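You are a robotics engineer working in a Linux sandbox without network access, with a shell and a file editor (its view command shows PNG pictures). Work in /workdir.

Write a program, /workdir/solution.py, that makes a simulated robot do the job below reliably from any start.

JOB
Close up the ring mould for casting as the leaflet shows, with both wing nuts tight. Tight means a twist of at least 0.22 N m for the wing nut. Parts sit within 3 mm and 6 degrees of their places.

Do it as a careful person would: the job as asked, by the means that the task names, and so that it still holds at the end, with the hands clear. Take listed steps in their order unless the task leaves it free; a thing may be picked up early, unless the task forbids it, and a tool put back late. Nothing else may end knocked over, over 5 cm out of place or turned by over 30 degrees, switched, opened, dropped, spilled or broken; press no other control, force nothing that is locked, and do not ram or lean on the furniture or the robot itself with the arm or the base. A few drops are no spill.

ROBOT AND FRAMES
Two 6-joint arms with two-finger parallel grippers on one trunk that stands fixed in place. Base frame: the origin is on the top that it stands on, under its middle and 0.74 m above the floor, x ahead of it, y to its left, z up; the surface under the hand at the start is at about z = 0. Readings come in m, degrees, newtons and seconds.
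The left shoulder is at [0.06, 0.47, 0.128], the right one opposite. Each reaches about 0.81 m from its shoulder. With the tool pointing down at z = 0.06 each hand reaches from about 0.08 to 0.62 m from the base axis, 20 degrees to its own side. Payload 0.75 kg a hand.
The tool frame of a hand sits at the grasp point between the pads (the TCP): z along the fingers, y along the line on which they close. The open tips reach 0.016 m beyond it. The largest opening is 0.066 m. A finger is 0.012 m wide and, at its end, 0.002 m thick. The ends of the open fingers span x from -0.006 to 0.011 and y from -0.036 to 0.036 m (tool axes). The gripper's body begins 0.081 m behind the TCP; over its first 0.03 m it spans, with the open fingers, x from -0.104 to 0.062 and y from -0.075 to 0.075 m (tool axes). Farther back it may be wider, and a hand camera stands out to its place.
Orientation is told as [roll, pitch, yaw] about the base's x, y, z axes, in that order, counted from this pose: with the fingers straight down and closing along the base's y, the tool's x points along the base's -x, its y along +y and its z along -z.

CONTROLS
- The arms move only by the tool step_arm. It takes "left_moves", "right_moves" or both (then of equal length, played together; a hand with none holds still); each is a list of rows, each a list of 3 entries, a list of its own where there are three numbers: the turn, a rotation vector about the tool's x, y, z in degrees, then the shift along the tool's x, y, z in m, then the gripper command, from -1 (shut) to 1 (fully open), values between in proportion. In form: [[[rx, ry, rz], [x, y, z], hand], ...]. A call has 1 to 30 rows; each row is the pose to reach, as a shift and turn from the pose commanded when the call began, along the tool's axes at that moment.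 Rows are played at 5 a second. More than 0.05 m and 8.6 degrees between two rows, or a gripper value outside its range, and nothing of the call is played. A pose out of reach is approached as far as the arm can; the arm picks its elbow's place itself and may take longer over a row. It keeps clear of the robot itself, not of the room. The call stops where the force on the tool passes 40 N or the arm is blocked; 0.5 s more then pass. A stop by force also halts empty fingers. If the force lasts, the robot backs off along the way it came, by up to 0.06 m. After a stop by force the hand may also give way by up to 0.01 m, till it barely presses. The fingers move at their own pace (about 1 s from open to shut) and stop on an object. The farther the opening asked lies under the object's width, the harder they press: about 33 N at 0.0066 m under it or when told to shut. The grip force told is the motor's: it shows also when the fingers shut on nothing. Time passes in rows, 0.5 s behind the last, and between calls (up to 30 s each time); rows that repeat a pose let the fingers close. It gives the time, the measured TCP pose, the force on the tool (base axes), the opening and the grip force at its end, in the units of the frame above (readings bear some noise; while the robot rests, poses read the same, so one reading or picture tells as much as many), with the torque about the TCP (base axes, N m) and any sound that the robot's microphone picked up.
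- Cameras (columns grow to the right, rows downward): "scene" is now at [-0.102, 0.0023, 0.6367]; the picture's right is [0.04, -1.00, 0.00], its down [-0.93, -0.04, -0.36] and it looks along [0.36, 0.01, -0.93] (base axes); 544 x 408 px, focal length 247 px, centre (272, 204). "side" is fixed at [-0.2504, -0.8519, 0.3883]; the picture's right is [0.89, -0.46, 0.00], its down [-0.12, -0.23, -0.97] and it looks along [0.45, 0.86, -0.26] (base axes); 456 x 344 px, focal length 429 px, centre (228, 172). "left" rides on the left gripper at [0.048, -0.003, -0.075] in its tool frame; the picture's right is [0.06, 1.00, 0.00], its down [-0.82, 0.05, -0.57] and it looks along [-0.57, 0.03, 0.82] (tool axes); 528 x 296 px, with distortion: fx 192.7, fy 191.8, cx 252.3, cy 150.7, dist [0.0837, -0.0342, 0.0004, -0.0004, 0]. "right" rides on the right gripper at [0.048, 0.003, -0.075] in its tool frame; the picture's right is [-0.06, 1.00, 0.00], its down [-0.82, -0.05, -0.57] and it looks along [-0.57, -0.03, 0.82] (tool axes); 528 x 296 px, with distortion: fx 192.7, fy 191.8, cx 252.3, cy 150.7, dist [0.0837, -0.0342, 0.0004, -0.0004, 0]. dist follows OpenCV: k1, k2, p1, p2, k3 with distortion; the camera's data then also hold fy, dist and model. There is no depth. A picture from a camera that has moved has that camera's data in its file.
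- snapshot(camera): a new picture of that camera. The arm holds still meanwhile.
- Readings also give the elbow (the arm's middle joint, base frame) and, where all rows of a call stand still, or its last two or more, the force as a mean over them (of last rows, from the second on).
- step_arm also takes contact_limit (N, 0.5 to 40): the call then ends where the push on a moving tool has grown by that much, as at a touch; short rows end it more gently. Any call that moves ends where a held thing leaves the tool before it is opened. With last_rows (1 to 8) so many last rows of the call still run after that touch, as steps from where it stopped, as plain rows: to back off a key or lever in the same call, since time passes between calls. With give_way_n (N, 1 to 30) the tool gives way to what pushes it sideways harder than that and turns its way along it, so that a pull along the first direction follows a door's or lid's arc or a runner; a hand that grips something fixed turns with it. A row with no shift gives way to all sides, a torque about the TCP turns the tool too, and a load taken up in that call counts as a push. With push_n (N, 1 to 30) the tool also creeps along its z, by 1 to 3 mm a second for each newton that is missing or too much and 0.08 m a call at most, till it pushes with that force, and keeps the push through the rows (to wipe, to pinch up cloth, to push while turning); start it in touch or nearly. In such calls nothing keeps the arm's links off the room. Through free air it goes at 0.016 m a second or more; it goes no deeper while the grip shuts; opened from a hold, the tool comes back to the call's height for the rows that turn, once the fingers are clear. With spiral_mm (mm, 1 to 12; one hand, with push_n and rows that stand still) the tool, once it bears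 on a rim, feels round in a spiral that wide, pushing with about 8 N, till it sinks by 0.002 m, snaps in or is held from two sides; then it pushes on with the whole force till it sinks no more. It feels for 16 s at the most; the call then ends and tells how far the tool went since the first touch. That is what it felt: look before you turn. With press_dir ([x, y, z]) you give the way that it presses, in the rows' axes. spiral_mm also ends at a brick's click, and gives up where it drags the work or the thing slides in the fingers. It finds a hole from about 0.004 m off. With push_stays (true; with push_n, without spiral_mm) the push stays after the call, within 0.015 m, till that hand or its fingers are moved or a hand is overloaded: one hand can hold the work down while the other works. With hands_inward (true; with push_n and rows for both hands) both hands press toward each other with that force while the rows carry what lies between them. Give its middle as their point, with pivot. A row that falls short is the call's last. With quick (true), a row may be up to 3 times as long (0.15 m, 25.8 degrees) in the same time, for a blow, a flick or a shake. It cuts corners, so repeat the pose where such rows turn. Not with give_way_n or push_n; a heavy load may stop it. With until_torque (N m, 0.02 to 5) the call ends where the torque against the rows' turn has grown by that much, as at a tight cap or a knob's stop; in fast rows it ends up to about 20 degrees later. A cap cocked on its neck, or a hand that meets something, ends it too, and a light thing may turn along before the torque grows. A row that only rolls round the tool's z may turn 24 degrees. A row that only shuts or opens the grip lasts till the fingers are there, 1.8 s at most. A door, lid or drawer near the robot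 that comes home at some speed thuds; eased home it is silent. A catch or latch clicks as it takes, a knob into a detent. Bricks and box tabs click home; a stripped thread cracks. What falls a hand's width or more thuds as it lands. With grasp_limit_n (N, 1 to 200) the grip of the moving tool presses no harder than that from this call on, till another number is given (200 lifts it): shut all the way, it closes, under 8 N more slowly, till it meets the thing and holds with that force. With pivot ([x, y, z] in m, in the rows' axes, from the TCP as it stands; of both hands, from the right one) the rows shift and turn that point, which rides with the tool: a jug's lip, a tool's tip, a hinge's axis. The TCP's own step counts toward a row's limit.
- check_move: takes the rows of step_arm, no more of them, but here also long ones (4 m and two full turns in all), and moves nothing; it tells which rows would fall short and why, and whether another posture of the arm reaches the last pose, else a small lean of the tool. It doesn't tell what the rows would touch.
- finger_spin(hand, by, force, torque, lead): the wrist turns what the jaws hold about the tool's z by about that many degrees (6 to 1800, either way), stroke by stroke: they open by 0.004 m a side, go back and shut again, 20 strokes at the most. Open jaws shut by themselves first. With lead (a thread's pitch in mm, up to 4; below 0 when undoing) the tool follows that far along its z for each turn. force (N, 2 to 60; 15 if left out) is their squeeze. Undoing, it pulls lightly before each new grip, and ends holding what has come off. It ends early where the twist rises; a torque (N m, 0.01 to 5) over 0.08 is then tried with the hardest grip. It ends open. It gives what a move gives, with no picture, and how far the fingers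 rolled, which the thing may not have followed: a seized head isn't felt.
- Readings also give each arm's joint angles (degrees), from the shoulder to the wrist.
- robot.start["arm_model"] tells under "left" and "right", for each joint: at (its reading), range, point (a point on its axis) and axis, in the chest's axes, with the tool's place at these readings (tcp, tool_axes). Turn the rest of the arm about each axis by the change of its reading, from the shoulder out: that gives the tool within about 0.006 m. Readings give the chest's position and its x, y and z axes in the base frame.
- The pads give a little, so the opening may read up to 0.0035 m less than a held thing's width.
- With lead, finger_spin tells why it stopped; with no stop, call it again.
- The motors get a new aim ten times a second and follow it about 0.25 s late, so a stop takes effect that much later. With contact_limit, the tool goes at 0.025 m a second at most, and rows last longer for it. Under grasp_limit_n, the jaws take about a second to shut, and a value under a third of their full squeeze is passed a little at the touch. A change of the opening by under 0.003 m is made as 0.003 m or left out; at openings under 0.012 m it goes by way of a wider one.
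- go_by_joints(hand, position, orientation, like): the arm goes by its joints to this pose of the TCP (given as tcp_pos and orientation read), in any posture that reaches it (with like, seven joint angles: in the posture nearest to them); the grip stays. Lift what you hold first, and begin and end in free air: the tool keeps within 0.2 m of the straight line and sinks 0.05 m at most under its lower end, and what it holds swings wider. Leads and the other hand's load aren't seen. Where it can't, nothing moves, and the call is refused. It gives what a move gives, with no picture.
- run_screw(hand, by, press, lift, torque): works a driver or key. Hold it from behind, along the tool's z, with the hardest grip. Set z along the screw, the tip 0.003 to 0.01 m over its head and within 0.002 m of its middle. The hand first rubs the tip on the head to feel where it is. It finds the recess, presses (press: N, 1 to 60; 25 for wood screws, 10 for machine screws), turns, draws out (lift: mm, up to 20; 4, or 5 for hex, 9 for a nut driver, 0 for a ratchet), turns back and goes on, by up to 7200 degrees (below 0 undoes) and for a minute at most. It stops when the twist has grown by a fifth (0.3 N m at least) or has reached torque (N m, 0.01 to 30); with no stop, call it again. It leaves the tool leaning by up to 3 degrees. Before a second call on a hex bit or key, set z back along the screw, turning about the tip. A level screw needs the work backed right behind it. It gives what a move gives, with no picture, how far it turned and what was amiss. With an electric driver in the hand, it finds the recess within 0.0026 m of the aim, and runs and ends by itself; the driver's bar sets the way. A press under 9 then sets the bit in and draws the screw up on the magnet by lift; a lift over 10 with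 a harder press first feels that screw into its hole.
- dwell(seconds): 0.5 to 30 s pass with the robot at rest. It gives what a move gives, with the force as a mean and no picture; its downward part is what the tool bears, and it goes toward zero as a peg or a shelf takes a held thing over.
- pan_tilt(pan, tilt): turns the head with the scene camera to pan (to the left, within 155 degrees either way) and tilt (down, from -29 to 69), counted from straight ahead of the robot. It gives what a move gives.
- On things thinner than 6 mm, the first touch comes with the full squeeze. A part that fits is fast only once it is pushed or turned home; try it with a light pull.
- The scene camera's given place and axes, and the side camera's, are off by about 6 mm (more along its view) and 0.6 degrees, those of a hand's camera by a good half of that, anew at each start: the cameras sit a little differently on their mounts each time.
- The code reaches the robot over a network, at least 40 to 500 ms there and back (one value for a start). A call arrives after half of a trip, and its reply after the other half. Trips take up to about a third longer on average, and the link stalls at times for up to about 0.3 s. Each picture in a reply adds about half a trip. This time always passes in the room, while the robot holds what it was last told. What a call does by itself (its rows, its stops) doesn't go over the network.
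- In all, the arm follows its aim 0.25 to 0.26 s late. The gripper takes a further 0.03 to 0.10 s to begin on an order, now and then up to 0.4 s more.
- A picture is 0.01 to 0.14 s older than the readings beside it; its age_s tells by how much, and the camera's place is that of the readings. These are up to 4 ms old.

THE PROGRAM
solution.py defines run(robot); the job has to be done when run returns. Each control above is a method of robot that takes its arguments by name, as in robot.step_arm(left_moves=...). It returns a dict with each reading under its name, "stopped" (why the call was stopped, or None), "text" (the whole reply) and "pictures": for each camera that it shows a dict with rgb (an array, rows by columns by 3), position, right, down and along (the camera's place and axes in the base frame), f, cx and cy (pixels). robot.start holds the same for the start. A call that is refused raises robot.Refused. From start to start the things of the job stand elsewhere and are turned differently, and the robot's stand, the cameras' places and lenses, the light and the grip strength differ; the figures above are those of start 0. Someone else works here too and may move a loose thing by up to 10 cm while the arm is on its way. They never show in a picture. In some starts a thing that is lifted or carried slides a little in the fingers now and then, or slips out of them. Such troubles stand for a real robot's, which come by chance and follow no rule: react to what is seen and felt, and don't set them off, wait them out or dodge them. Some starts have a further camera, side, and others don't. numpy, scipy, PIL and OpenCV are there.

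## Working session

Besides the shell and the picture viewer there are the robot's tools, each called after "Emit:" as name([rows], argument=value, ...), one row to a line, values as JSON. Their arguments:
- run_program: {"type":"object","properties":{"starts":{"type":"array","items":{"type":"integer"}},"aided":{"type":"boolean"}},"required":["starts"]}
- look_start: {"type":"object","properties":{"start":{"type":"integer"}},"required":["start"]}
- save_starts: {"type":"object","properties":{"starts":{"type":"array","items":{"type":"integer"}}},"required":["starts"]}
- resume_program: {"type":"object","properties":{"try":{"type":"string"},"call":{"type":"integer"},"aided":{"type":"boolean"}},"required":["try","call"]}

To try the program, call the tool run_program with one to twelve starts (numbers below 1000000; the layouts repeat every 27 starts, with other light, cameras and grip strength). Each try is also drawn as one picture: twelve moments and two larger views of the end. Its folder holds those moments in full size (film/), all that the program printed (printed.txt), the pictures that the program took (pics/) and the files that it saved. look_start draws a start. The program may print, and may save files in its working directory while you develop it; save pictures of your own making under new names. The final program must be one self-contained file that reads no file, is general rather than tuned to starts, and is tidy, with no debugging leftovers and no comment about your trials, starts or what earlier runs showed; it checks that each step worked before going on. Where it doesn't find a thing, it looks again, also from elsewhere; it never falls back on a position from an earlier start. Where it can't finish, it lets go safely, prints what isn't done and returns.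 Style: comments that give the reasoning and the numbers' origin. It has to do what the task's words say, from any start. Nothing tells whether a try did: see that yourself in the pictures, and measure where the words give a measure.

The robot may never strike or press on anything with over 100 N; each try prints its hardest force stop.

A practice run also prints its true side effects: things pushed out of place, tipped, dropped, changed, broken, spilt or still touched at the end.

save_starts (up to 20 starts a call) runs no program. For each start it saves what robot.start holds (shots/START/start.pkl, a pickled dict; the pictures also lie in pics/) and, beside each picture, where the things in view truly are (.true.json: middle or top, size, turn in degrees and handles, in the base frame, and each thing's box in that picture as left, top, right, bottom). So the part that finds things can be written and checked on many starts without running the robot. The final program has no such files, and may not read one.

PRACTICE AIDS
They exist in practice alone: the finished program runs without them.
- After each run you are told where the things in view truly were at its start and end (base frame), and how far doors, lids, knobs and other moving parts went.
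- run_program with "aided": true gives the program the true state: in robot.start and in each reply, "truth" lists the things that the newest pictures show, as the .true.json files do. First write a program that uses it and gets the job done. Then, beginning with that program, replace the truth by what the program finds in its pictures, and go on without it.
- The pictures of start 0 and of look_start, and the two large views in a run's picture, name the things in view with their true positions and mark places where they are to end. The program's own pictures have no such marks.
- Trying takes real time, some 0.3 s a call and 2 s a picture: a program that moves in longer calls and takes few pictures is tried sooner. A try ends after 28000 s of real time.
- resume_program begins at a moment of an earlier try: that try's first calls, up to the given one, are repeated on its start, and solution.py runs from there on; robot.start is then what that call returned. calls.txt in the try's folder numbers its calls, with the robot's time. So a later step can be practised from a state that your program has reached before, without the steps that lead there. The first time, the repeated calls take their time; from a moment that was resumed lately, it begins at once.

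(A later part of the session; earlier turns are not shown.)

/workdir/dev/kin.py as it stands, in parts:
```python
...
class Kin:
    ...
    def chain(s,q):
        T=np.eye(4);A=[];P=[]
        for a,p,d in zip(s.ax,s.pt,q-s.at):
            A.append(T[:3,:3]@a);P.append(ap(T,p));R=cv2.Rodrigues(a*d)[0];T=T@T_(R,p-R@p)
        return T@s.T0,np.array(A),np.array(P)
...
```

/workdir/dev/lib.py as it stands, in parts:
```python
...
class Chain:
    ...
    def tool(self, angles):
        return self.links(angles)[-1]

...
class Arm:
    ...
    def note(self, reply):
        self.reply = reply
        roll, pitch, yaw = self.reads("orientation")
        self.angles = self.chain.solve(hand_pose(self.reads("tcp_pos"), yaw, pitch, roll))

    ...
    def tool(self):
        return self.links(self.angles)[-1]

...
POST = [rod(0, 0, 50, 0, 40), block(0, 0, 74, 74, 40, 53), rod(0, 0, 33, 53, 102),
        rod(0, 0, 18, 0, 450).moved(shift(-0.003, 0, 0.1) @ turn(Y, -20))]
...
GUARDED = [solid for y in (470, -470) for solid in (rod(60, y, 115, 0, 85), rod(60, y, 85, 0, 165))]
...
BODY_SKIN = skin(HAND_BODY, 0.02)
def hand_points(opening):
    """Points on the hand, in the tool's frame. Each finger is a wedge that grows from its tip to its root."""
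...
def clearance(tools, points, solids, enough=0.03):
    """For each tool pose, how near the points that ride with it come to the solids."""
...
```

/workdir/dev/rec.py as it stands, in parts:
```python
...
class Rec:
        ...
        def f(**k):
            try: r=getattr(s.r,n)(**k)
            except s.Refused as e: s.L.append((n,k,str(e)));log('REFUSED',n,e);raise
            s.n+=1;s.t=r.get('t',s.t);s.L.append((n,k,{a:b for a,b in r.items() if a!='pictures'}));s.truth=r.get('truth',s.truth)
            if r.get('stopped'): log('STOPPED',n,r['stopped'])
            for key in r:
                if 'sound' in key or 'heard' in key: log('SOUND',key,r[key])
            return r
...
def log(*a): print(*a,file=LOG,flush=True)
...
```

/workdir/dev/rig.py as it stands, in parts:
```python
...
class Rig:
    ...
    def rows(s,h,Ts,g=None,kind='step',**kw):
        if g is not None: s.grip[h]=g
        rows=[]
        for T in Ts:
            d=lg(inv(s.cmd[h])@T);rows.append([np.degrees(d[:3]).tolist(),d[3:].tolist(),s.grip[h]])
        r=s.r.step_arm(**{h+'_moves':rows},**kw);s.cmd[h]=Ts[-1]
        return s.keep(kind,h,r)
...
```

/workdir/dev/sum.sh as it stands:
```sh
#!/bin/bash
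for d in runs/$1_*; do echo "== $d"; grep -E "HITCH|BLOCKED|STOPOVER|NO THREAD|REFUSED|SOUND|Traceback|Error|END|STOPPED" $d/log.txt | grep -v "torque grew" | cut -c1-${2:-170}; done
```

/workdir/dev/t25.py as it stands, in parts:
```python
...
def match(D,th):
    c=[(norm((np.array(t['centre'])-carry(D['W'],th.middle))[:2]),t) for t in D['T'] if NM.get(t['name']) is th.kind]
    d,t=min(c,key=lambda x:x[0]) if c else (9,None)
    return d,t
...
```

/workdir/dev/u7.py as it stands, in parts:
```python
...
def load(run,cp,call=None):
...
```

```bash
cd /workdir; dev/sum.sh 038 130 | grep -v "BLOCKED" ; sed -n '/PLAN washer/,$p' runs/038_start1037/log.txt | cut -c1-170 | head -130
```

```text
== runs/038_start1004
STOPPED step_arm stopped in row 6 (left hand): the held thing left the tool; the commanded pose is now the measured one
HITCH in travel : the left arm was stopped on its way t 311.7 call 157
HITCH in check_hold : the slot core slipped out of the fingers t 311.7 call 157
HITCH in find_again : the slot core isn't where it was t 371.9 call 192
STOPPED step_arm stopped in row 10 (left hand): the held thing left the tool; the commanded pose is now the measured one
HITCH in check_hold : the slot core slipped out of the fingers t 487.7 call 246
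HITCH in find_again : the slot core isn't where it was t 505.8 call 252
PLAN slot core left -25.0 lean 70 cost 4.7 open 52 coreL(255,296)0.99 -> [  5.5 140.    8. ] STOPOVER 45.6s call 255
HITCH in insert : the washer doesn't go into its seat t 861.7 call 457
PLAN wing nut right -6.5 lean 15 cost 2.0 open 30 nut(-43,-101)0.77 -> [  80. -120.    0.] STOPOVER 48.7s call 583
PLAN wing nut left -12.4 lean 15 cost 2.0 open 30 nut(80,-120)1.00 -> [ 20. 180.   0.] STOPOVER 14.6s call 604
END t 1553.6 calls 806 real 1894 cpu 195 MB 395
== runs/038_start1026
STOPPED step_arm stopped in row 5 (left hand): the held thing left the tool; the commanded pose is now the measured one
HITCH in check_hold : the slot core slipped out of the fingers t 416.8 call 214
STOPPED step_arm stopped in row 5 (right hand): the held thing left the tool; the commanded pose is now the measured one
HITCH in travel : the right arm was stopped on its way t 504.2 call 261
HITCH in check_hold : the upper half slipped out of the fingers t 504.2 call 261
PLAN wing nut right -14.4 lean 15 cost 2.0 open 30 nut(43,-69)0.86 -> [280.   0.   0.] STOPOVER 31.8s call 425
END t 1210.5 calls 623 real 1437 cpu 93 MB 359
== runs/038_start1027
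HITCH in find_again : the slot core isn't where it was t 224.8 call 139
PLAN wing nut left -15.2 lean 15 cost 4.0 open 55 nut(98,3)1.07 -> [320.  60.   0.] STOPOVER 23.0s call 389
END t 973.1 calls 593 real 1272 cpu 71 MB 276
== runs/038_start1028
PLAN wing nut right -13.2 lean 33 cost 3.2 open 30 nut(55,-318)0.87 -> [260. -20.   0.] STOPOVER 15.7s call 395
END t 992.9 calls 589 real 1265 cpu 67 MB 322
== runs/038_start1032
PLAN wing nut right -13.4 lean 25 cost 2.7 open 30 nut(24,-76)0.82 -> [320.  60.   0.] STOPOVER 17.7s call 393
END t 979.0 calls 593 real 1227 cpu 79 MB 368
== runs/038_start1037
HITCH in pick : the fingers missed the washer t 505.3 call 333
HITCH in pick : the fingers missed the washer t 536.1 call 347
HITCH in insert : the washer doesn't go into its seat t 698.0 call 461
HITCH in find_again : the washer isn't where it was t 739.2 call 487
HITCH in pick : the fingers missed the washer t 768.5 call 503
HITCH in insert : the washer doesn't go into its seat t 944.3 call 626
HITCH in find_again : the washer isn't where it was t 986.7 call 652
HITCH in find_again : the washer isn't where it was t 1005.8 call 662
HITCH in insert : the washer doesn't go into its seat t 1183.0 call 786
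STOPPED step_arm stopped in row 1 (left hand): the held thing left the tool; the commanded pose is now the measured one
HITCH in check_hold : the washer slipped out of the fingers t 1204.1 call 802
HITCH in insert : the washer doesn't go into its seat t 1365.5 call 920
END t 1398.8 calls 944 real 1644 cpu 78 MB 297
PLAN washer right -8.9 lean 0 cost 0.0 open 38 wash(300,-100)1.08 -> [197.06 -28.3   37.04] 5.5s call 288
  take_in right [ 0.3  -0.1   0.07] 4/4 0.1s []
  again [ 0.02  0.04  0.01  0.3  -0.3  -0.33] sh 0.85 mk 0.32 from plan [ 0.02  0.04  0.01 -0.29 -0.38 -0.33] T[ 0.6 -0.   0.9] tilt 0 yaw 79.0
  reached [-0.36  0.07 -0.27  0.56 -0.26  0.48] [0.9 0.1 1.6]
  noted [ 0.75 -0.    0.  ] T[-0.1 -0.   0.9] tilt 0 yaw 79.0
  picked 0.0223 33.1 hold [-0.25  0.03 -0.28  0.23  0.01  0.2 ]
  sight right [ 0.1   0.04  0.08 -0.22 -0.03 -0.08] sh 0.88 mk 0.21
  stud [-0.    0.   -0.    1.79  0.84 -0.  ] sh 0.52 mk 0.11 [0. 0.]
  sight right [ 0.11 -0.08 -0.01 -0.24 -0.3  -0.31] sh 1.00 mk 0.15
  hold [0. 0. 0. 0. 0. 0.] 0.0223 T[-0.5  0.4  0.5] tilt 0 yaw -71.0
  tilt [0. 0. 0. 0. 0. 0.] T[-0.5  0.4  0.5] tilt 0 yaw -71.0
  lined 7 [-0.06 -0.37  2.04]
  lowered [ 0.84  0.25 -1.53] [0.5 1.8 9.6]
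  sight right [ 0.02 -0.02 -0.    0.1   0.3  -0.12] sh 1.00 mk 0.20
  seat [-0.08  0.08  0.    0.9   1.11 -1.29] sh 1.00 mk 0.60 T[ 1.  -0.  -0.5] tilt 0 yaw -71.0 t 478.4
CHECKPOINT 322 t 478.4 
PLAN washer left -12.3 lean 0 cost 0.0 open 38 wash(80,38)0.96 -> [197.38 129.7   37.05] 2.7s call 322
  take_in left [0.08 0.04 0.06] 3/3 0.1s []
  again [ 0.01 -0.05  0.    0.42 -0.13 -0.42] sh 0.86 mk 0.26 from plan [ 0.01 -0.05  0.   -0.57 -0.3  -0.42] T[-0.3  0.5  1. ] tilt 0 yaw 122.0
  REACH BLOCKED [ 0.23 -0.14  0.09  0.9   0.04 13.39] [ 0.3 -1.   2.1]
HITCH in pick : the fingers missed the washer t 505.3 call 333
  take_in left [0.12 0.12 0.17] 3/3 0.1s []
surveyed ['nut(99,-250)0.96', 'nut(67,-184)0.91', 'wash(80,38)0.88']
CHECKPOINT 336 t 513.2 
PLAN washer left -13.2 lean 0 cost 0.0 open 38 wash(80,38)0.88 -> [197.38 129.7   37.05] 3.2s call 336
  take_in left [0.08 0.04 0.06] 3/3 0.1s []
  again [ 0.02 -0.04  0.    0.15  0.48 -0.33] sh 0.88 mk 0.26 from plan [ 0.02 -0.04  0.   -0.2  -0.66 -0.33] T[-0.3  0.6  0.9] tilt 0 yaw 122.0
  REACH BLOCKED [ 0.2  -0.11  0.15  0.25  0.42  7.32] [ 0.6 -0.1  2.7]
HITCH in pick : the fingers missed the washer t 536.1 call 347
  take_in left [0.12 0.12 0.17] 3/3 0.1s []
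surveyed ['nut(99,-250)0.96', 'nut(67,-184)0.93', 'wash(80,38)0.88']
CHECKPOINT 351 t 546.7 
PLAN washer left -14.1 lean 15 cost 1.0 open 38 wash(80,38)0.88 -> [197.38 129.7   37.05] 2.9s call 351
  take_in left [0.09 0.05 0.05] 3/3 0.1s []
  again [-0.01  0.03 -0.   -0.02  0.11  0.16] sh 1.00 mk 0.27 from plan [-0.01  0.03 -0.   -0.38 -0.59  0.16] T[-0.5  0.6  0.4] tilt 0 yaw 122.0
  reached [-1.09  0.26  0.64  1.73 -3.56 -0.96] [ 3.1 10.6 19.9]
  noted [-0.69 -0.72  0.  ] T[-0.4 -0.2  0.4] tilt 1 yaw 123.0
  picked 0.0221 33.1 hold [-0.73 -1.07  1.03 -2.72  0.02 -0.71]
  sight left [ 0.12 -0.    0.09 -0.11 -0.2  -0.44] sh 0.95 mk 0.32
  stud [0. 0. 0. 0. 0. 0.] sh 0.00 mk -1.00 [0. 0.]
  sight left [-0.04  0.02 -0.05  0.04 -0.36 -0.44] sh 0.98 mk 0.23
  hold [0. 0. 0. 0. 0. 0.] 0.0221 T[-0.9 -0.1 -0.7] tilt 3 yaw 108.0
  tilt [0. 0. 0. 0. 0. 0.] T[-0.9 -0.1 -0.7] tilt 3 yaw 108.0
  lined 11 [ 5.22 -5.86  2.43]
  BLOCKED [ 4.74 -5.3  12.24] [ 0.9  1.  11.7]
  sight left [-0.05  0.01 -0.02  0.01 -0.11 -0.27] sh 1.00 mk 0.23
  tilt [0. 0. 0. 0. 0. 0.] T[-1.  -0.8 -0.5] tilt 3 yaw 108.0
  lined 11 [ 4.24 -5.56  0.77]
  BLOCKED [ 4.35 -6.03 12.05] [ 0.9  1.1 10.5]
  sight left [-0.04  0.01 -0.   -0.11 -0.09 -0.34] sh 0.96 mk 0.22
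  tilt [0. 0. 0. 0. 0. 0.] T[-0.9 -0.2 -0.2] tilt 2 yaw 108.0
  lined 11 [ 4.79 -5.83  1.11]
  BLOCKED [ 4.69 -5.85 12.19] [-0.6  2.2 11.2]
  sight left [-0.06 -0.02 -0.02  0.08 -0.33 -0.34] sh 0.96 mk 0.23
  tilt [0. 0. 0. 0. 0. 0.] T[-0.2 -0.1 -0.4] tilt 2 yaw 108.0
  lined 11 [ 5.45 -6.26  3.02]
  BLOCKED [ 4.65 -5.49 12.04] [0.3 1.9 9.7]
  sight left [-0.02  0.04  0.06  0.22 -0.14 -0.31] sh 0.97 mk 0.24
  tilt [0. 0. 0. 0. 0. 0.] T[-0.5 -0.5 -1.1] tilt 2 yaw 108.0
  lined 11 [ 4.33 -5.38  1.27]
  BLOCKED [ 4.62 -6.07 12.24] [0.3 1.9 9.5]
  sight left [-0.04  0.02  0.06  0.18 -0.09 -0.45] sh 0.97 mk 0.24
  tilt [0. 0. 0. 0. 0. 0.] T[-0.5  0.  -0.8] tilt 2 yaw 108.0
  lined 11 [ 4.5  -5.76  2.06]
  BLOCKED [ 4.26 -5.2  12.08] [-0.7  1.7  9. ]
HITCH in insert : the washer doesn't go into its seat t 698.0 call 461
  hold [0. 0. 0. 0. 0. 0.] 0.0221 T[-0.3 -0.7 -1. ] tilt 2 yaw 138.0
  lined 11 [ 4.88 -5.39  3.03]
  lowered [ 4.58 -4.96  1.22] [-0.2 -0.3  4.5]
  set down
CHECKPOINT 481 t 725.2 
PLAN washer left -8.9 lean 0 cost 0.0 open 38 wash(320,0)1.00 -> [197.38 129.7   37.05] 1.7s call 481
  take_in left [ 0.32 -0.    0.06] 3/3 0.1s []
HITCH in find_again : the washer isn't where it was t 739.2 call 487
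  take_in left [0.36 0.06 0.17] 3/3 0.1s []
surveyed ['wash(329,-10)1.01', 'nut(99,-250)0.96', 'nut(67,-184)0.93']
CHECKPOINT 489 t 741.6 
PLAN washer left -9.0 lean 0 cost 0.0 open 38 wash(329,-10)1.01 -> [197.38 129.7   37.05] 1.5s call 489
  take_in left [ 0.33 -0.02  0.06] 3/3 0.1s []
  again [ 0.01  0.02  0.   -0.01  0.42 -0.35] sh 0.80 mk 0.27 from plan [ 0.01  0.02  0.   -0.47 -0.46 -0.35] T[ 0.3 -0.4  0.9] tilt 0 yaw 138.0
  reached [-1.69 -1.    0.16  3.78 -5.79  0.34] [-1.3  1.7  4.9]
HITCH in pick : the fingers missed the washer t 768.5 call 503
  take_in left [ 0.24 -0.01  0.17] 3/3 0.2s []
surveyed ['nut(67,-184)0.94', 'nut(100,-250)0.93', 'wash(328,-8)0.87']
CHECKPOINT 508 t 776.4 
PLAN washer left -9.0 lean 0 cost 0.0 open 38 wash(328,-8)0.87 -> [197.38 129.7   37.05] 2.2s call 508
  take_in left [ 0.33 -0.01  0.06] 3/3 0.1s []
  again [ 0.    0.02  0.   -0.32  0.08 -0.22] sh 0.80 mk 0.27 from plan [ 0.    0.02  0.    0.59  0.09 -0.22] T[-0.5 -0.7  0.8] tilt 0 yaw 149.0
  reached [-1.59 -0.87  0.02  2.59 -4.98  0.11] [ 1.5 -0.9  6.5]
  noted [ 0.24 -0.06  0.  ] T[-0.3 -1.2  0.7] tilt 0 yaw 149.0
  picked 0.0221 32.4 hold [ 1.1  -0.96  0.34 -4.5  -0.06  0.06]
  sight left [-0.03  0.05 -0.02 -0.06 -0.37 -0.3 ] sh 0.88 mk 0.24
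  stud [ 0.    0.   -0.    0.11 -0.11  0.  ] sh 0.58 mk 0.05 [ 0.11 -0.11]
  sight left [-0.08  0.02 -0.   -0.01 -0.24 -0.45] sh 0.83 mk 0.16
  hold [0. 0. 0. 0. 0. 0.] 0.0221 T[-0.9 -0.8  0.6] tilt 2 yaw 14.0
  tilt [0. 0. 0. 0. 0. 0.] T[-0.9 -0.8  0.6] tilt 2 yaw 14.0
  lined 11 [ 2.43 -7.02  1.74]
  BLOCKED [ 2.35 -7.05 11.02] [-0.6  1.2 11.9]
  sight left [-0.09 -0.07 -0.01 -0.18 -0.01 -0.45] sh 0.82 mk 0.15
  tilt [0. 0. 0. 0. 0. 0.] T[-0.6 -0.7  0.7] tilt 2 yaw 15.0
  lined 11 [ 3.12 -6.82  2.02]
  BLOCKED [ 2.93 -7.49 10.99] [ 0.   1.2 13.7]
  sight left [-0.09 -0.02  0.02 -0.1  -0.1  -0.43] sh 0.86 mk 0.17
  tilt [0. 0. 0. 0. 0. 0.] T[-0.8 -0.8  0.3] tilt 2 yaw 14.0
  lined 11 [ 2.59 -6.91  2.62]
  BLOCKED [ 2.42 -6.94 10.83] [-0.5  1.7 13.8]
  sight left [-0.1  -0.04  0.04 -0.11 -0.13 -0.35] sh 0.88 mk 0.15
  tilt [0. 0. 0. 0. 0. 0.] T[-1.1 -0.7  0.4] tilt 2 yaw 14.0
  lined 11 [ 3.23 -8.17  2.54]
  BLOCKED [ 2.85 -7.76 10.75] [-0.8  1.3 11.9]
  sight left [-0.06 -0.01  0.04 -0.01 -0.16 -0.24] sh 0.84 mk 0.16
  tilt [0. 0. 0. 0. 0. 0.] T[-0.8 -0.9  0.1] tilt 2 yaw 14.0
  lined 11 [ 2.95 -7.43  2.2 ]
  BLOCKED [ 3.19 -7.43 10.9 ] [-0.2  0.4 14.7]
  sight left [-0.06 -0.02  0.01 -0.   -0.18 -0.27] sh 0.86 mk 0.15
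  tilt [0. 0. 0. 0. 0. 0.] T[-0.7 -0.1  0.8] tilt 2 yaw 15.0
  lined 11 [ 3.73 -8.24  2.5 ]
  BLOCKED [ 3.58 -7.87 11.3 ] [-0.5  2.4 16.1]
HITCH in insert : the washer doesn't go into its seat t 944.3 call 626
  hold [0. 0. 0. 0. 0. 0.] 0.0221 T[-0.7 -0.5  0.7] tilt 1 yaw 45.0
  lined 11 [ 4.29 -6.52  1.76]
  lowered [ 3.82 -5.86 -0.55] [-0.4  0.9  6.4]
  set down
CHECKPOINT 646 t 971.5 
PLAN washer left -8.9 lean 0 cost 0.0 open 38 wash(320,60)1.00 -> [197.38 129.7   37.05] 2.5s call 646
  take_in left [0.32 0.05 0.06] 3/3 0.1s []
HITCH in find_again : the washer isn't where it was t 986.7 call 652
  take_in left [0.36 0.06 0.17] 3/3 0.1s []
surveyed ['wash(329,47)1.02', 'nut(67,-184)0.94', 'nut(100,-250)0.93']
CHECKPOINT 656 t 991.0 
```

```bash
cd /workdir/dev; cat > u16.py <<'E'
from u7 import *
S,L=pickle.load(open('runs/038_start1037/log.pkl','rb'))
for i,(n,k,r) in enumerate(L[:385]):
    if i>=322 and 'left_tcp_pos' in r:
        m=k.get('left_moves')
        ex=[l for l in r['text'].split('\n') if not l.split(':')[0].startswith(('t','left_','right_','chest','head','left joints','right joints'))]
        print(i+1,n,m and (len(m),np.round(m[-1][0],1),np.round(np.array(m[-1][1])*1e3,1)),np.array(r['left_tcp_pos'])*1e3,r['left_contact_force'],ex)
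for cp in sorted(int(f[:-4]) for f in os.listdir('runs/038_start1037/cp')):
    a=pickle.load(open('runs/038_start1037/cp/%d.pkl'%cp,'rb'))['arms'][1]
    print(cp,np.degrees(a['lag']).T.round(2).tolist())
E
python3 u16.py | cut -c1-330
```

```text
323 step_arm None [255.9 464.3 253.1] [0.8, 0.5, -0.4] []
324 step_arm None [255.9 464.3 253.1] [-0.8, 0.2, 0.1] []
325 step_arm None [255.9 464.3 253.1] [0.5, -1.0, 0.0] []
326 step_arm (20, array([-1.5,  5.3, 13. ]), array([ 185.9, -417.6,  211. ])) [72.3 36.6 64. ] [0.8, -0.3, 2.0] []
328 step_arm (4, array([ 0.2, -0.3, -0.2]), array([-1.3, -0.5, 15.2])) [73.8 35.5 47.9] [0.8, -1.6, 3.4] []
329 step_arm (3, array([-0.1, -0.1, -0.1]), array([ 0.4, -0. ,  7.6])) [73.7 35.  41.4] [0.7, -1.1, 2.0] []
330 step_arm (3, array([-0.1, -0.1, -0.1]), array([-0.3,  0.4,  8.3])) [74.6 35.1 32.4] [-0.4, -1.8, 2.2] []
331 step_arm (3, array([0.2, 0.2, 0.1]), array([ 0.6, -0. ,  6.8])) [74.5 35.3 32.1] [0.3, -1.0, 2.1] ["left hand out of reach, approached as far as the arm can: row 1 (row 1: the arm would meet the robot's body; short by 0.004 m and 0.0 degrees)"]
332 step_arm (3, array([0., 0., 0.]), array([0., 0., 0.])) [74.5 35.6 31.8] [0.2, -1.7, 2.6] []
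333 step_arm (6, array([ 1.6, -0.2,  0.4]), array([  1.6,  -5.6, -49.9])) [74.  36.2 68.5] [-0.2, -0.7, -3.5] []
334 step_arm (16, array([-0.7,  1.3, 85.6]), array([ -7.8,  49.3, -66.7])) [ 94.8  79.8 137.4] [0.3, -5.6, -1.2] []
335 step_arm (16, array([-0.3, -0.3, 80. ]), array([ 40.6,   6.3, -38.7])) [110.9 119.7 176.9] [1.1, -5.9, 1.6] []
337 step_arm (15, array([  1.1,   0.9, -88.2]), array([-11.1,  29.2,  44.5])) [ 98.6  93.8 137.2] [0.1, 3.8, -0.3] []
338 step_arm (14, array([  0. ,  -0.2, -82.2]), array([-27.2, -10.5,  39.4])) [85.5 66.9 97.9] [-0.6, 5.6, -0.1] []
339 step_arm (14, array([  0.1,  -0. , -70.4]), array([  7.5, -24.1,  34. ])) [72.6 42.9 65.3] [-0.9, 4.2, 1.0] []
341 step_arm (4, array([-0.2, -0.2,  0.2]), array([-2. , -0.6, 20.4])) [72.8 40.7 49.2] [-0.3, -1.3, 1.6] []
342 step_arm (3, array([0.2, 0.4, 0. ]), array([ 1.1, -1.1,  8.1])) [73.4 38.6 41.1] [0.2, -0.9, 2.5] []
343 step_arm (3, array([ 0.1,  0.1, -0.5]), array([ 0.2, -0.2,  8.1])) [72.8 39.  31.8] [0.0, 0.3, 2.5] []
344 step_arm (3, array([0.1, 0.1, 0.1]), array([-0.4, -1.8,  6.4])) [73.  37.7 26.3] [0.2, -0.7, 1.9] []
345 step_arm (3, array([0. , 0.1, 0. ]), array([-0.3, -0.2,  7.2])) [73.  37.8 26.1] [0.6, -0.1, 2.7] ["left hand out of reach, approached as far as the arm can: row 1 (row 1: the arm would meet the robot's body; short by 0.004 m and 0.0 degrees)"]
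346 step_arm (3, array([0., 0., 0.]), array([0., 0., 0.])) [73.  38.  25.9] [-0.8, 0.0, 1.4] []
347 step_arm (6, array([0.6, 1.2, 0.8]), array([  7. ,   0.8, -57.2])) [72.2 38.2 68.6] [0.9, -0.9, -3.4] []
348 step_arm (15, array([-1.5, -0.3, 87.9]), array([-36.3,   3.3, -38.8])) [ 87.7  68.6 109.9] [-0.7, -5.3, -1.0] []
349 step_arm (14, array([ 0.1, -0.3, 82.3]), array([  2.6,  28.1, -36. ])) [100.3  94.9 145.6] [0.7, -6.3, -0.3] []
350 step_arm (14, array([-0.2, -0.2, 70.6]), array([ 23.3,  -0.5, -31.2])) [110.  117.8 176.9] [0.2, -4.9, 0.3] []
352 step_arm (19, array([   3.7,   -9.2, -118.5]), array([-8. , 37. , 63.1])) [ 97.5  80.4 123.7] [0.0, -1.1, 2.3] []
353 step_arm (19, array([   7. ,    2.5, -108. ]), array([-20.4, -14.8,  58. ])) [87.8 48.9 69.6] [0.8, -2.6, 1.5] []
354 go_by_joints None [88.1 47.3 64.3] [0.2, -1.1, 2.4] []
355 step_arm (3, array([-1. ,  0.1,  0.3]), array([-0.8,  0.2, 10.9])) [85.1 46.5 51.9] [-0.3, -0.1, 1.6] []
357 step_arm (2, array([1.2, 0. , 0.2]), array([ 2.4, -4.7, 12.4])) [85.  38.9 40.8] [0.0, -0.4, 2.1] []
358 step_arm (3, array([1.1, 0.6, 0.9]), array([ 4.1, -2. , -4.7])) [85.7 36.8 41.1] [1.0, -3.8, 0.2] []
359 step_arm (3, array([-1.2, -0.8, -1.1]), array([-4.5,  2.4, 18.9])) [82.3 36.9 26. ] [-0.1, 2.4, 1.1] []
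360 step_arm (2, array([1.1, 0.4, 0.8]), array([ 1.6, -0.5, -3.6])) [82.2 34.7 25.7] [1.0, -4.5, 0.8] []
361 step_arm (2, array([-1.4, -0.2, -1.4]), array([-2.7,  2.5, 17.8])) [81.4 33.9 20.6] [3.1, 10.6, 19.9] []
362 step_arm (3, array([0., 0., 0.]), array([0., 0., 0.])) [78.6 33.6 20.6] [0.5, 9.0, 17.3] []
364 step_arm (7, array([2.5, 1.9, 0.4]), array([ 21.9,  -5.4, -50.9])) [78.7 31.4 53.9] [0.7, -0.3, -3.4] []
365 step_arm (9, array([-4.9, -0.5, 14.3]), array([-126. ,  -25.4,  -89.8])) [194.8 122.4 109.9] [0.5, -0.3, 1.9] []
366 go_by_joints None [198.8 117.1 110.2] [-0.4, 0.4, -0.6] []
367 step_arm (3, array([-0. , -0. ,  1.3]), array([  1.9,   1.4, -17.1])) [198.6 121.8 120. ] [0.2, -0.7, -3.9] []
369 step_arm (4, array([-1.7,  0. , -1.4]), array([-15.3,   6.6,  47.5])) [200.  120.4  82.2] [-0.4, -0.2, 2.6] []
370 go_by_joints None [204.8 115.6  82.2] [0.6, 1.9, -0.9] []
371 step_arm (3, array([-1.5,  0.2,  0.3]), array([ 3.4,  5.6, -8.3])) [200.8 120.5  84.7] [1.1, -1.2, -2.3] []
373 step_arm (4, array([-2.2,  0.2, -0.7]), array([-5.7,  6.7, 18.5])) [200.2 120.1  76.9] [0.8, -1.0, 1.7] []
374 step_arm (4, array([ 0.2, -0.2, -0.1]), array([-2.1,  0.4,  2.4])) [199.7 121.4  73.5] [0.0, -0.3, 0.8] []
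375 step_arm (3, array([-0.1, -0. ,  0.1]), array([-0.7,  0.5,  3.4])) [200.2 121.7  69.7] [0.8, -0.8, 3.6] []
376 step_arm (7, array([2.1, 0. , 0.7]), array([  8.6,  -7.2, -24.4])) [200.4 121.1  84. ] [-0.7, -0.1, -4.3] []
377 step_arm (4, array([-2. ,  0.2, -0.7]), array([-5.3,  7.6, 17.2])) [199.9 121.4  77.1] [-0.6, 0.6, 0.6] []
378 step_arm (3, array([ 0. , -0.1,  0. ]), array([-1.4,  0.1,  3.5])) [200.4 121.   73.9] [0.7, -0.8, 1.3] []
379 step_arm (4, array([ 0.,  0., -0.]), array([-1.3,  0.4,  2.6])) [199.2 121.7  70.5] [0.1, 0.5, 0.7] []
380 step_arm (7, array([ 2. , -0.1,  0.6]), array([  7.7,  -7.4, -23.7])) [200.4 121.1  84.7] [0.2, -0.2, -3.7] []
381 step_arm (4, array([-2. ,  0.1, -0.6]), array([-5.6,  7.3, 16.8])) [200.2 121.1  77.6] [-0.4, 0.2, 1.6] []
382 step_arm (4, array([-0., -0., -0.]), array([-1. ,  0.6,  3.7])) [199.5 121.7  74. ] [-0.6, -0.4, 1.5] []
383 step_arm (3, array([-0. , -0. , -0.3]), array([-1.6,  0.3,  2.8])) [200.4 121.4  71.3] [0.5, 0.7, 1.9] []
384 step_arm (2, array([-0.1,  0. ,  0.1]), array([-0.5,  0.3,  2.2])) [200.  122.2  69.7] [0.7, 0.8, 7.5] []
385 step_arm (2, array([-0. , -0. ,  0.1]), array([-0.3,  0.2,  2.2])) [200.  121.9  69.6] [0.9, 1.0, 11.7] []
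37 [[0.05, -0.17, 0.19, 0.11, -0.01, 0.06], [-0.02, -0.15, 0.08, -0.0, -0.03, -0.02]]
64 [[0.0, 0.01, 0.13, 0.11, -0.07, -0.18], [0.0, -0.04, 0.07, -0.1, -0.09, -0.04]]
91 [[0.09, -0.11, 0.02, 0.01, 0.04, 0.0], [0.04, -0.03, 0.12, -0.06, 0.01, 0.05]]
117 [[-0.17, 0.03, 0.01, 0.28, 0.1, -0.36], [0.0, -0.08, 0.19, 0.01, 0.05, -0.01]]
152 [[-0.02, 0.05, 0.01, 0.07, 0.18, 0.01], [0.01, -0.01, 0.19, -0.04, 0.08, 0.01]]
180 [[-0.11, -0.31, -0.0, 0.07, 0.02, -0.16], [0.02, -0.05, 0.19, -0.04, 0.09, -0.02]]
206 [[-0.04, -0.08, 0.23, 0.28, -0.05, -0.08], [0.01, -0.02, 0.06, -0.03, -0.07, -0.15]]
258 [[-0.16, -0.21, 0.04, 0.2, -0.03, -0.25], [0.02, -0.04, 0.08, -0.02, -0.07, -0.13]]
288 [[-0.16, -0.21, 0.04, 0.2, -0.03, -0.25], [0.02, -0.04, 0.08, -0.02, -0.07, -0.13]]
322 [[-0.16, -0.21, 0.04, 0.2, -0.03, -0.25], [0.02, -0.04, 0.08, -0.02, -0.07, -0.13]]
336 [[-0.02, -0.3, -0.98, 0.23, 0.22, -0.15], [0.02, -0.05, 0.06, 0.09, -0.02, 0.0]]
351 [[-0.01, -0.56, -1.26, 0.44, 1.56, -0.59], [0.01, 0.08, -0.09, 0.18, 0.13, -0.02]]
481 [[-0.01, -0.05, 0.11, 0.09, 2.2, 0.0], [0.02, 0.01, 0.08, -0.11, 0.17, -0.19]]
489 [[0.02, -0.17, 0.46, -0.05, 2.2, -0.04], [0.0, -0.05, 0.08, -0.1, 0.17, -0.16]]
508 [[-0.06, 0.03, 0.07, 0.03, 2.2, 0.07], [-0.01, 0.02, 0.04, -0.05, 0.17, -0.11]]
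646 [[0.07, 0.04, 0.07, -0.05, 2.2, 0.0], [0.01, 0.05, 0.12, -0.18, 0.17, -0.21]]
656 [[0.05, -0.0, 0.11, -0.01, 2.2, 0.25], [-0.05, 0.02, -0.05, -0.16, 0.17, -0.14]]
666 [[0.03, -0.06, 0.15, -0.02, 2.2, 0.03], [-0.05, 0.06, 0.01, -0.16, 0.17, -0.02]]
805 [[-0.02, -0.02, 0.27, 0.02, 2.18, -0.15], [0.01, 0.0, 0.08, -0.09, 0.18, -0.07]]
```

```bash
cd /workdir/dev; cat > u17.py <<'E'
from u7 import *
import re
for d in sorted(glob.glob('runs/03[0-9]_*')):
    try: S,L=pickle.load(open(d+'/log.pkl','rb'))
    except Exception: continue
    cps=sorted(int(f[:-4]) for f in os.listdir(d+'/cp')) if os.path.isdir(d+'/cp') else []
    if not cps: continue
    job=None
    for i,(n,k,r) in enumerate(L):
        if isinstance(r,dict) and 'out of reach' in r.get('text',''):
            job=job or load(d[5:],cps[-1])
            line=[l for l in r['text'].split('\n') if 'out of reach' in l][0]
            arm=job.arms[line.startswith('left')];arm.note(r);t=arm.chain.tool(arm.angles)[None]
            m=k.get(arm.side+'_moves',[])
            print(d[5:],i+1,len(m),(t[0,:3,3]*1e3).round(),'post fingers %.0f body %.0f feet %.0f'%tuple(1e3*clearance(t,p,s,.2)[0] for p,s in((hand_points(arm.width)[:-len(BODY_SKIN)],POST),(BODY_SKIN,POST),(hand_points(arm.width),GUARDED))),line[58:230],[x for x in r if x not in L[0][2]])
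E
python3 u17.py; cd ..; grep -B48 "the washer doesn't go" runs/038_start1004/log.txt | grep -v sight | cut -c1-150
```

```text
038_start1037 331 3 [74. 35. 32.] post fingers 7 body 10 feet 200 row 1 (row 1: the arm would meet the robot's body; short by 0.004 m and 0.0 degrees) ['left hand out of reach, approached as far as the arm can', "left joints allow a turn about the tool's z of"]
038_start1037 345 3 [73. 38. 26.] post fingers 5 body 7 feet 200 row 1 (row 1: the arm would meet the robot's body; short by 0.004 m and 0.0 degrees) ['left hand out of reach, approached as far as the arm can', "left joints allow a turn about the tool's z of"]
CHECKPOINT 340 t 689.5 
PLAN pouring bush left -6.5 lean 15 cost 1.0 open 46 bush(206,443)1.08 -> [143.6   50.57  43.94] 0.8s call 340
  take_in left [0.22 0.44 0.08] 5/5 0.3s []
  again [-0.05  0.1   0.    0.4   0.08 -0.08] sh 1.00 mk 0.34 from plan [-0.05  0.1   0.    0.05  0.81 -0.08] T[-0.5 -0.   0. ] tilt 0 yaw 4.0
  reached [ 0.15 -0.11  0.17  0.87  0.72 -0.07] [ 0.1 -0.2  2.6]
  noted [-0.24  0.06  0.  ] T[ 0.5 -0.2  0. ] tilt 0 yaw 4.0
  picked 0.029 27.7 hold [ 0.12  0.07  0.21  0.82 -0.08  0.03]
  hold [-0.    0.    0.    0.   -0.   -8.25] 0.029 T[0.  0.4 1.7] tilt 1 yaw 37.0
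  tilt [0. 0. 0. 0. 0. 0.] T[0.  0.4 1.7] tilt 1 yaw 37.0
  lined 11 [-0.43  0.27  1.39]
  lowered [ 0.25 -0.19  0.09] [ 0.9 -1.4  1. ]
  seat [-0.18 -0.02  0.6   0.08  0.34 -0.27] sh 0.96 mk 0.51 T[0. 0. 0.] tilt 0 yaw 38.0 t 747.9
CHECKPOINT 378 t 747.9 
PLAN washer right -8.9 lean 0 cost 0.0 open 38 wash(87,-266)0.86 -> [144.31 -28.43  36.94] 3.6s call 378
  take_in right [ 0.09 -0.26  0.06] 4/4 0.1s []
  again [ 0.02 -0.01 -0.02  0.08  0.36 -0.39] sh 0.83 mk 0.29 from plan [ 0.02 -0.01 -0.02 -0.14  0.64 -0.39] T[ 0.4 -1.3  0.8] tilt 0 yaw 66.0
  reached [-0.07  0.14  0.27  0.29  0.81  0.62] [-0.8  0.4  6.7]
  noted [ 0.  1. -0.] T[ 1.5 -1.3  0.8] tilt 0 yaw 67.0
  picked 0.0227 27.7 hold [-0.07  0.12 -0.04 -0.06  0.    0.78]
  stud [-0.    0.   -0.    0.66  1.43 -0.  ] sh 0.71 mk -0.01 [0.66 1.43]
  hold [0. 0. 0. 0. 0. 0.] 0.0224 T[ 2.3 -0.4  1.2] tilt 0 yaw -177.0
  tilt [0. 0. 0. 0. 0. 0.] T[ 2.3 -0.4  1.2] tilt 0 yaw -177.0
  lined 3 [0.07 0.23 2.39]
  BLOCKED [ 0.05  0.47 10.06] [ 1.1 -1.   8.1]
  tilt [0. 0. 0. 0. 0. 0.] T[1.9 0.3 1.7] tilt 4 yaw -177.0
  lined 3 [0.17 0.5  1.6 ]
  BLOCKED [0.83 0.33 8.13] [-0.6 -2.7 10.1]
  tilt [0. 0. 0. 0. 0. 0.] T[2.3 0.2 2. ] tilt 18 yaw -180.0
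  lined 7 [-0.37  0.52  2.33]
  BLOCKED [0.35 0.04 6.4 ] [ 0.1 -1.7 11.5]
  tilt [0. 0. 0. 0. 0. 0.] T[1.3 0.  3.2] tilt 28 yaw 179.0
  lined 3 [-0.19 -0.15  2.28]
  BLOCKED [1.37 0.53 6.73] [ 1.  -1.9 10.8]
  tilt [0. 0. 0. 0. 0. 0.] T[ 2.  -0.4  3. ] tilt 28 yaw 179.0
  lined 3 [0.16 0.31 2.66]
  BLOCKED [ 0.96 -0.31  6.66] [-0.5 -5.   7.8]
  tilt [0. 0. 0. 0. 0. 0.] T[2.  0.6 3.5] tilt 28 yaw 179.0
  lined 7 [ 0.59 -0.48  0.9 ]
  BLOCKED [-0.13  0.6   5.77] [ 0.  -0.7 10.2]
HITCH in insert : the washer doesn't go into its seat t 861.7 call 457
```

```bash
cd /workdir; python3 - <<'E'
import glob,re,collections
st=collections.defaultdict(list)
for f in sorted(glob.glob('runs/03[1-9]_*/log.txt')):
    kind=None;n=0;rows=[]
    for l in open(f):
        if l.startswith('PLAN'):
            kind=re.match(r'PLAN (.*?) (left|right)',l).group(1);n=0;rows=[];stop='STOPOVER' in l
        if l.startswith(('  stud','  hold','  noted')): rows.append(l.strip())
        if l.startswith('  BLOCKED'): n+=1
        if kind and not stop and (l.startswith('  lowered') or "doesn't go into" in l):
            st[kind].append(n)
            if kind=='washer': print(f[5:-8],n,'|',' | '.join(re.sub(r'\s+',' ',re.sub(r'tilt.*|hold \[.*?\] [\d.]+|\[-?0\.\s+-?0\.\s+-?0\.\s+(?=.*sh)','',r)) for r in rows[:3]))
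            kind=None
for k,v in st.items(): print(k,sorted(collections.Counter(v).items()))
E
```

```text
033_start14 3 | stud [ 0. 0. -0. 0.12 -1.39 0. ] sh 0.46 mk 0.20 [0. 0.] |  T[1. 0.8 1. ]  |  T[1.3 0.5 1.6] 
033_start14 0 | stud -0.66 0.11 0. ] sh 0.82 mk 0.18 [-0.66 0.11] |  T[-0.2 1. 1.8]  |  T[0.5 1.3 0.2] 
034_start25 0 | stud [ 0. 0. 0. 0.2 -0.68 0. ] sh 0.83 mk -0.13 [ 0.2 -0.68] |  T[-0.2 0.9 -1.1]  |  T[-0.3 0.1 2.1] 
034_start25 0 | stud [ 0. -0. -0. -0.95 -0.48 -0. ] sh 0.84 mk 0.14 [-0.95 -0.48] |  T[0.3 0.9 0.8]  |  T[ 0.5 0.5 -0.7] 
035_start15 0 | stud -0.48 0.63 0. ] sh 0.71 mk 0.14 [-0.48 0.63] |  T[1.4 0.1 1. ]  |  T[1.7 0.1 0.4] 
035_start15 0 | stud -0.07 0.38 0. ] sh 0.50 mk -0.01 [0. 0.] |  T[-0.1 0.2 2.3]  |  T[1.1 0.1 0.6] 
035_start18 0 | stud -0.62 0.29 0. ] sh 0.79 mk 0.17 [-0.62 0.29] |  T[ 0. 0.8 -0.3]  |  T[0.4 0.2 0.5] 
035_start18 1 | stud [ 0. -0. -0. -0.43 -0.24 -0. ] sh 0.75 mk 0.11 [-0.43 -0.24] |  T[-0.9 0.6 1.9]  |  T[-0.2 0.4 0.3] 
035_start19 0 | stud -0.14 1.3 0. ] sh 0.76 mk -0.00 [-0.14 1.3 ] |  T[ 0.7 -0.5 1.9]  |  T[ 0.2 -0.7 -0. ] 
035_start19 0 | stud [ 0. -0. 0. -0.34 -0.32 0. ] sh 0.77 mk 0.11 [-0.34 -0.32] |  T[1.4 0.3 1.4]  |  T[ 2.3 0.3 -1.1] 
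035_start22 0 | stud [ 0. -0. 0. -0.48 -0.47 0. ] sh 0.38 mk 0.27 [0. 0.] |  T[1.1 0.9 2.4]  |  T[1.4 1.2 1.4] 
035_start22 4 | stud [ 0. -0. 0. -0.83 -1.11 0. ] sh 0.79 mk 0.19 [-0.83 -1.11] |  T[0.7 1.6 1.9]  |  T[0.7 1.2 1.6] 
036_start26 3 | noted [ 0.13 -0.48 0. ] T[0.7 0.7 0.6]  | stud [ 0. 0. -0. 0.77 -0.46 0. ] sh 0.67 mk 0.20 [ 0.77 -0.46] |  T[0.8 0.8 0.3] 
036_start26 0 | noted [-0.48 0.13 0. ] T[ 1.3 -0.3 0.7]  | stud [ 0. 0. -0. 0.26 -0.44 -0. ] sh 1.00 mk 0.31 [ 0.26 -0.44] |  T[0.7 0.7 0.5] 
037_start12 0 | noted [0.24 0.07 0. ] T[-0. 0.1 0.8]  | stud -0.46 0.47 0. ] sh 0.92 mk 0.21 [-0.46 0.47] |  T[ 0. -0.8 -0.2] 
037_start12 0 | noted [ 0. -0.25 0. ] T[-0.1 -0.1 0.2]  | stud 0. 0. 0.] sh 0.00 mk -1.00 [0. 0.] |  T[-1.3 -0.6 -1. ] 
037_start13 0 | noted [ 0.25 -0. 0. ] T[-0.8 -0.2 1.2]  | stud [ 0. -0. -0. -0.8 -0.54 -0. ] sh 0.71 mk 0.11 [-0.8 -0.54] |  T[-0.9 0.7 1.5] 
037_start13 0 | noted [ 0.06 -0.24 0. ] T[-1.1 0. 0.5]  | stud [ 0. -0. 0. -0.43 -0.26 -0. ] sh 0.88 mk -0.11 [-0.43 -0.26] |  T[-1.4 -0.1 -0.2] 
037_start26 0 | noted [ 0. 0. -0.] T[ 0.9 -0.1 0.5]  | stud -0.09 0.42 0. ] sh 0.83 mk -0.00 [-0.09 0.42] |  T[-0.1 0.3 -0.4] 
037_start26 0 | noted [-0.48 0.13 -0. ] T[0.3 0.5 0.7]  | stud [ 0. 0. -0. -0.05 -0.55 0. ] sh 0.50 mk 0.09 [0. 0.] |  T[ 0.8 0.1 -0.3] 
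037_start48 0 | noted [-0.25 0. 0. ] T[0.3 0.2 0.8]  | stud [ 0. -0. -0. -0.5 -0.26 0. ] sh 0.75 mk 0.29 [-0.5 -0.26] |  T[-0. 0.6 0.7] 
037_start48 0 | noted [-0.53 -0.53 0. ] T[-0.1 0.2 0.9]  | stud -0.56 0.34 0. ] sh 0.62 mk 0.14 [-0.56 0.34] |  T[ 0.2 -0.1 -0.4] 
037_start58 0 | noted [-0.48 -0.13 0. ] T[0.3 0.2 0.7]  | stud [ 0. 0. 0. 0.19 -0.51 0. ] sh 0.79 mk 0.06 [ 0.19 -0.51] |  T[ 0.5 -0.3 -0.5] 
037_start58 0 | noted [-0.24 0.07 0. ] T[ 0.3 -0.5 0. ]  | stud 0. 0. 0.] sh 0.00 mk -1.00 [0. 0.] |  T[-0.1 -1. 1.3] 
037_start61 0 | noted [-0.36 -0.35 -0. ] T[0.8 1. 0.8]  | stud [ 0. 0. 0. 0.5 -0.17 0. ] sh 0.77 mk -0.07 [ 0.5 -0.17] |  T[0.8 1. 0.3] 
037_start61 1 | noted [0. 0. 0.] T[1.4 0.7 0.4]  | stud [ 0. 0. 0. 0.22 -0.58 -0. ] sh 0.69 mk 0.21 [ 0.22 -0.58] |  T[0.7 0.9 2.8] 
038_start1004 6 | noted [ 0. 1. -0.] T[ 1.5 -1.3 0.8]  | stud 0.66 1.43 -0. ] sh 0.71 mk -0.01 [0.66 1.43] |  T[ 2.3 -0.4 1.2] 
038_start1004 3 | noted [0. 0. 0.] T[1.4 0.3 0.7]  | stud 0.67 0.1 -0. ] sh 0.50 mk -0.17 [0. 0.] |  T[2.3 0.6 0.3] 
038_start1004 0 | noted [-0.25 0. 0. ] T[0.3 0.7 0.6]  | stud -0.24 0.68 -0. ] sh 0.79 mk 0.00 [-0.24 0.68] |  T[-0.1 1. -0.6] 
038_start1026 0 | noted [0. 0. 0.] T[-0.5 0.8 1. ]  | stud [ 0. -0. -0. -0.68 -0.06 0. ] sh 0.71 mk 0.09 [-0.68 -0.06] |  T[0.2 0.4 0.2] 
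038_start1026 0 | noted [0. 0. 0.] T[0.2 0.3 0.8]  | stud [ 0. -0. -0. -0.37 0. 0. ] sh 0.92 mk 0.15 [-0.37 0. ] |  T[-0.4 0.7 -0.2] 
038_start1027 0 | noted [-0.53 0.53 0. ] T[ 0.6 -1.1 0.7]  | stud 0.19 1.04 0. ] sh 0.29 mk 0.00 [0. 0.] |  T[ 0.5 -1.4 -0.2] 
038_start1027 0 | noted [ 0. 0. -0.] T[-0.3 -0.4 0.1]  | stud 0. 0. 0.] sh 0.00 mk -1.00 [0. 0.] |  T[ 0.7 -0.6 -0.1] 
038_start1028 0 | noted [0. 0. 0.] T[0.5 0.8 0.9]  | stud [ 0. 0. 0. 0.5 -0.49 -0. ] sh 0.92 mk 0.17 [ 0.5 -0.49] |  T[ 0.6 0.7 -0. ] 
038_start1028 0 | noted [ 0.5 -0. 0. ] T[-0.5 0. 0.9]  | stud [ 0. -0. 0. -0.86 -0.35 -0. ] sh 0.50 mk -0.04 [0. 0.] |  T[0. 0.8 0.7] 
038_start1032 0 | noted [ 0.53 -0.53 0. ] T[-0.5 0. 0.9]  | stud [ 0. -0. 0. -0.61 -0.01 0. ] sh 0.57 mk 0.03 [-0.61 -0.01] |  T[0.5 0.4 1.8] 
038_start1032 0 | noted [ 0. 0. -0.] T[-0.5 0.6 0.9]  | stud [ 0. 0. -0. 0.96 -0.44 0. ] sh 0.75 mk -0.04 [ 0.96 -0.44] |  T[-1.3 0.1 0.5] 
038_start1037 0 | noted [ 0.75 -0. 0. ] T[-0.1 -0. 0.9]  | stud 1.79 0.84 -0. ] sh 0.52 mk 0.11 [0. 0.] |  T[-0.5 0.4 0.5] 
038_start1037 6 | noted [-0.69 -0.72 0. ] T[-0.4 -0.2 0.4]  | stud 0. 0. 0.] sh 0.00 mk -1.00 [0. 0.] |  T[-0.9 -0.1 -0.7] 
038_start1037 6 | noted [ 0.24 -0.06 0. ] T[-0.3 -1.2 0.7]  | stud [ 0. 0. -0. 0.11 -0.11 0. ] sh 0.58 mk 0.05 [ 0.11 -0.11] |  T[-0.9 -0.8 0.6] 
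038_start1037 6 | noted [-1.95 1.12 0. ] T[-0.8 -0.8 0.7]  | stud -0.14 0.51 0. ] sh 0.67 mk 0.10 [-0.14 0.51] |  T[-1.1 -0.8 0.6] 
038_start1037 6 | noted [ 0.48 -0.13 -0. ] T[ 0.1 -0.9 0.7]  | stud [ 0. 0. 0. 0.46 -0.05 0. ] sh 0.67 mk -0.03 [ 0.46 -0.05] |  T[-0.4 -0.1 0.2] 
pouring bush [(0, 19), (1, 1)]
dowel pin [(0, 37), (1, 1), (3, 1), (4, 1), (6, 1)]
slot core [(0, 71), (1, 2), (2, 3), (3, 1), (5, 2), (6, 1)]
upper half [(0, 17), (1, 2)]
washer [(0, 31), (1, 2), (3, 3), (4, 1), (6, 5)]
wing nut [(0, 35)]
```

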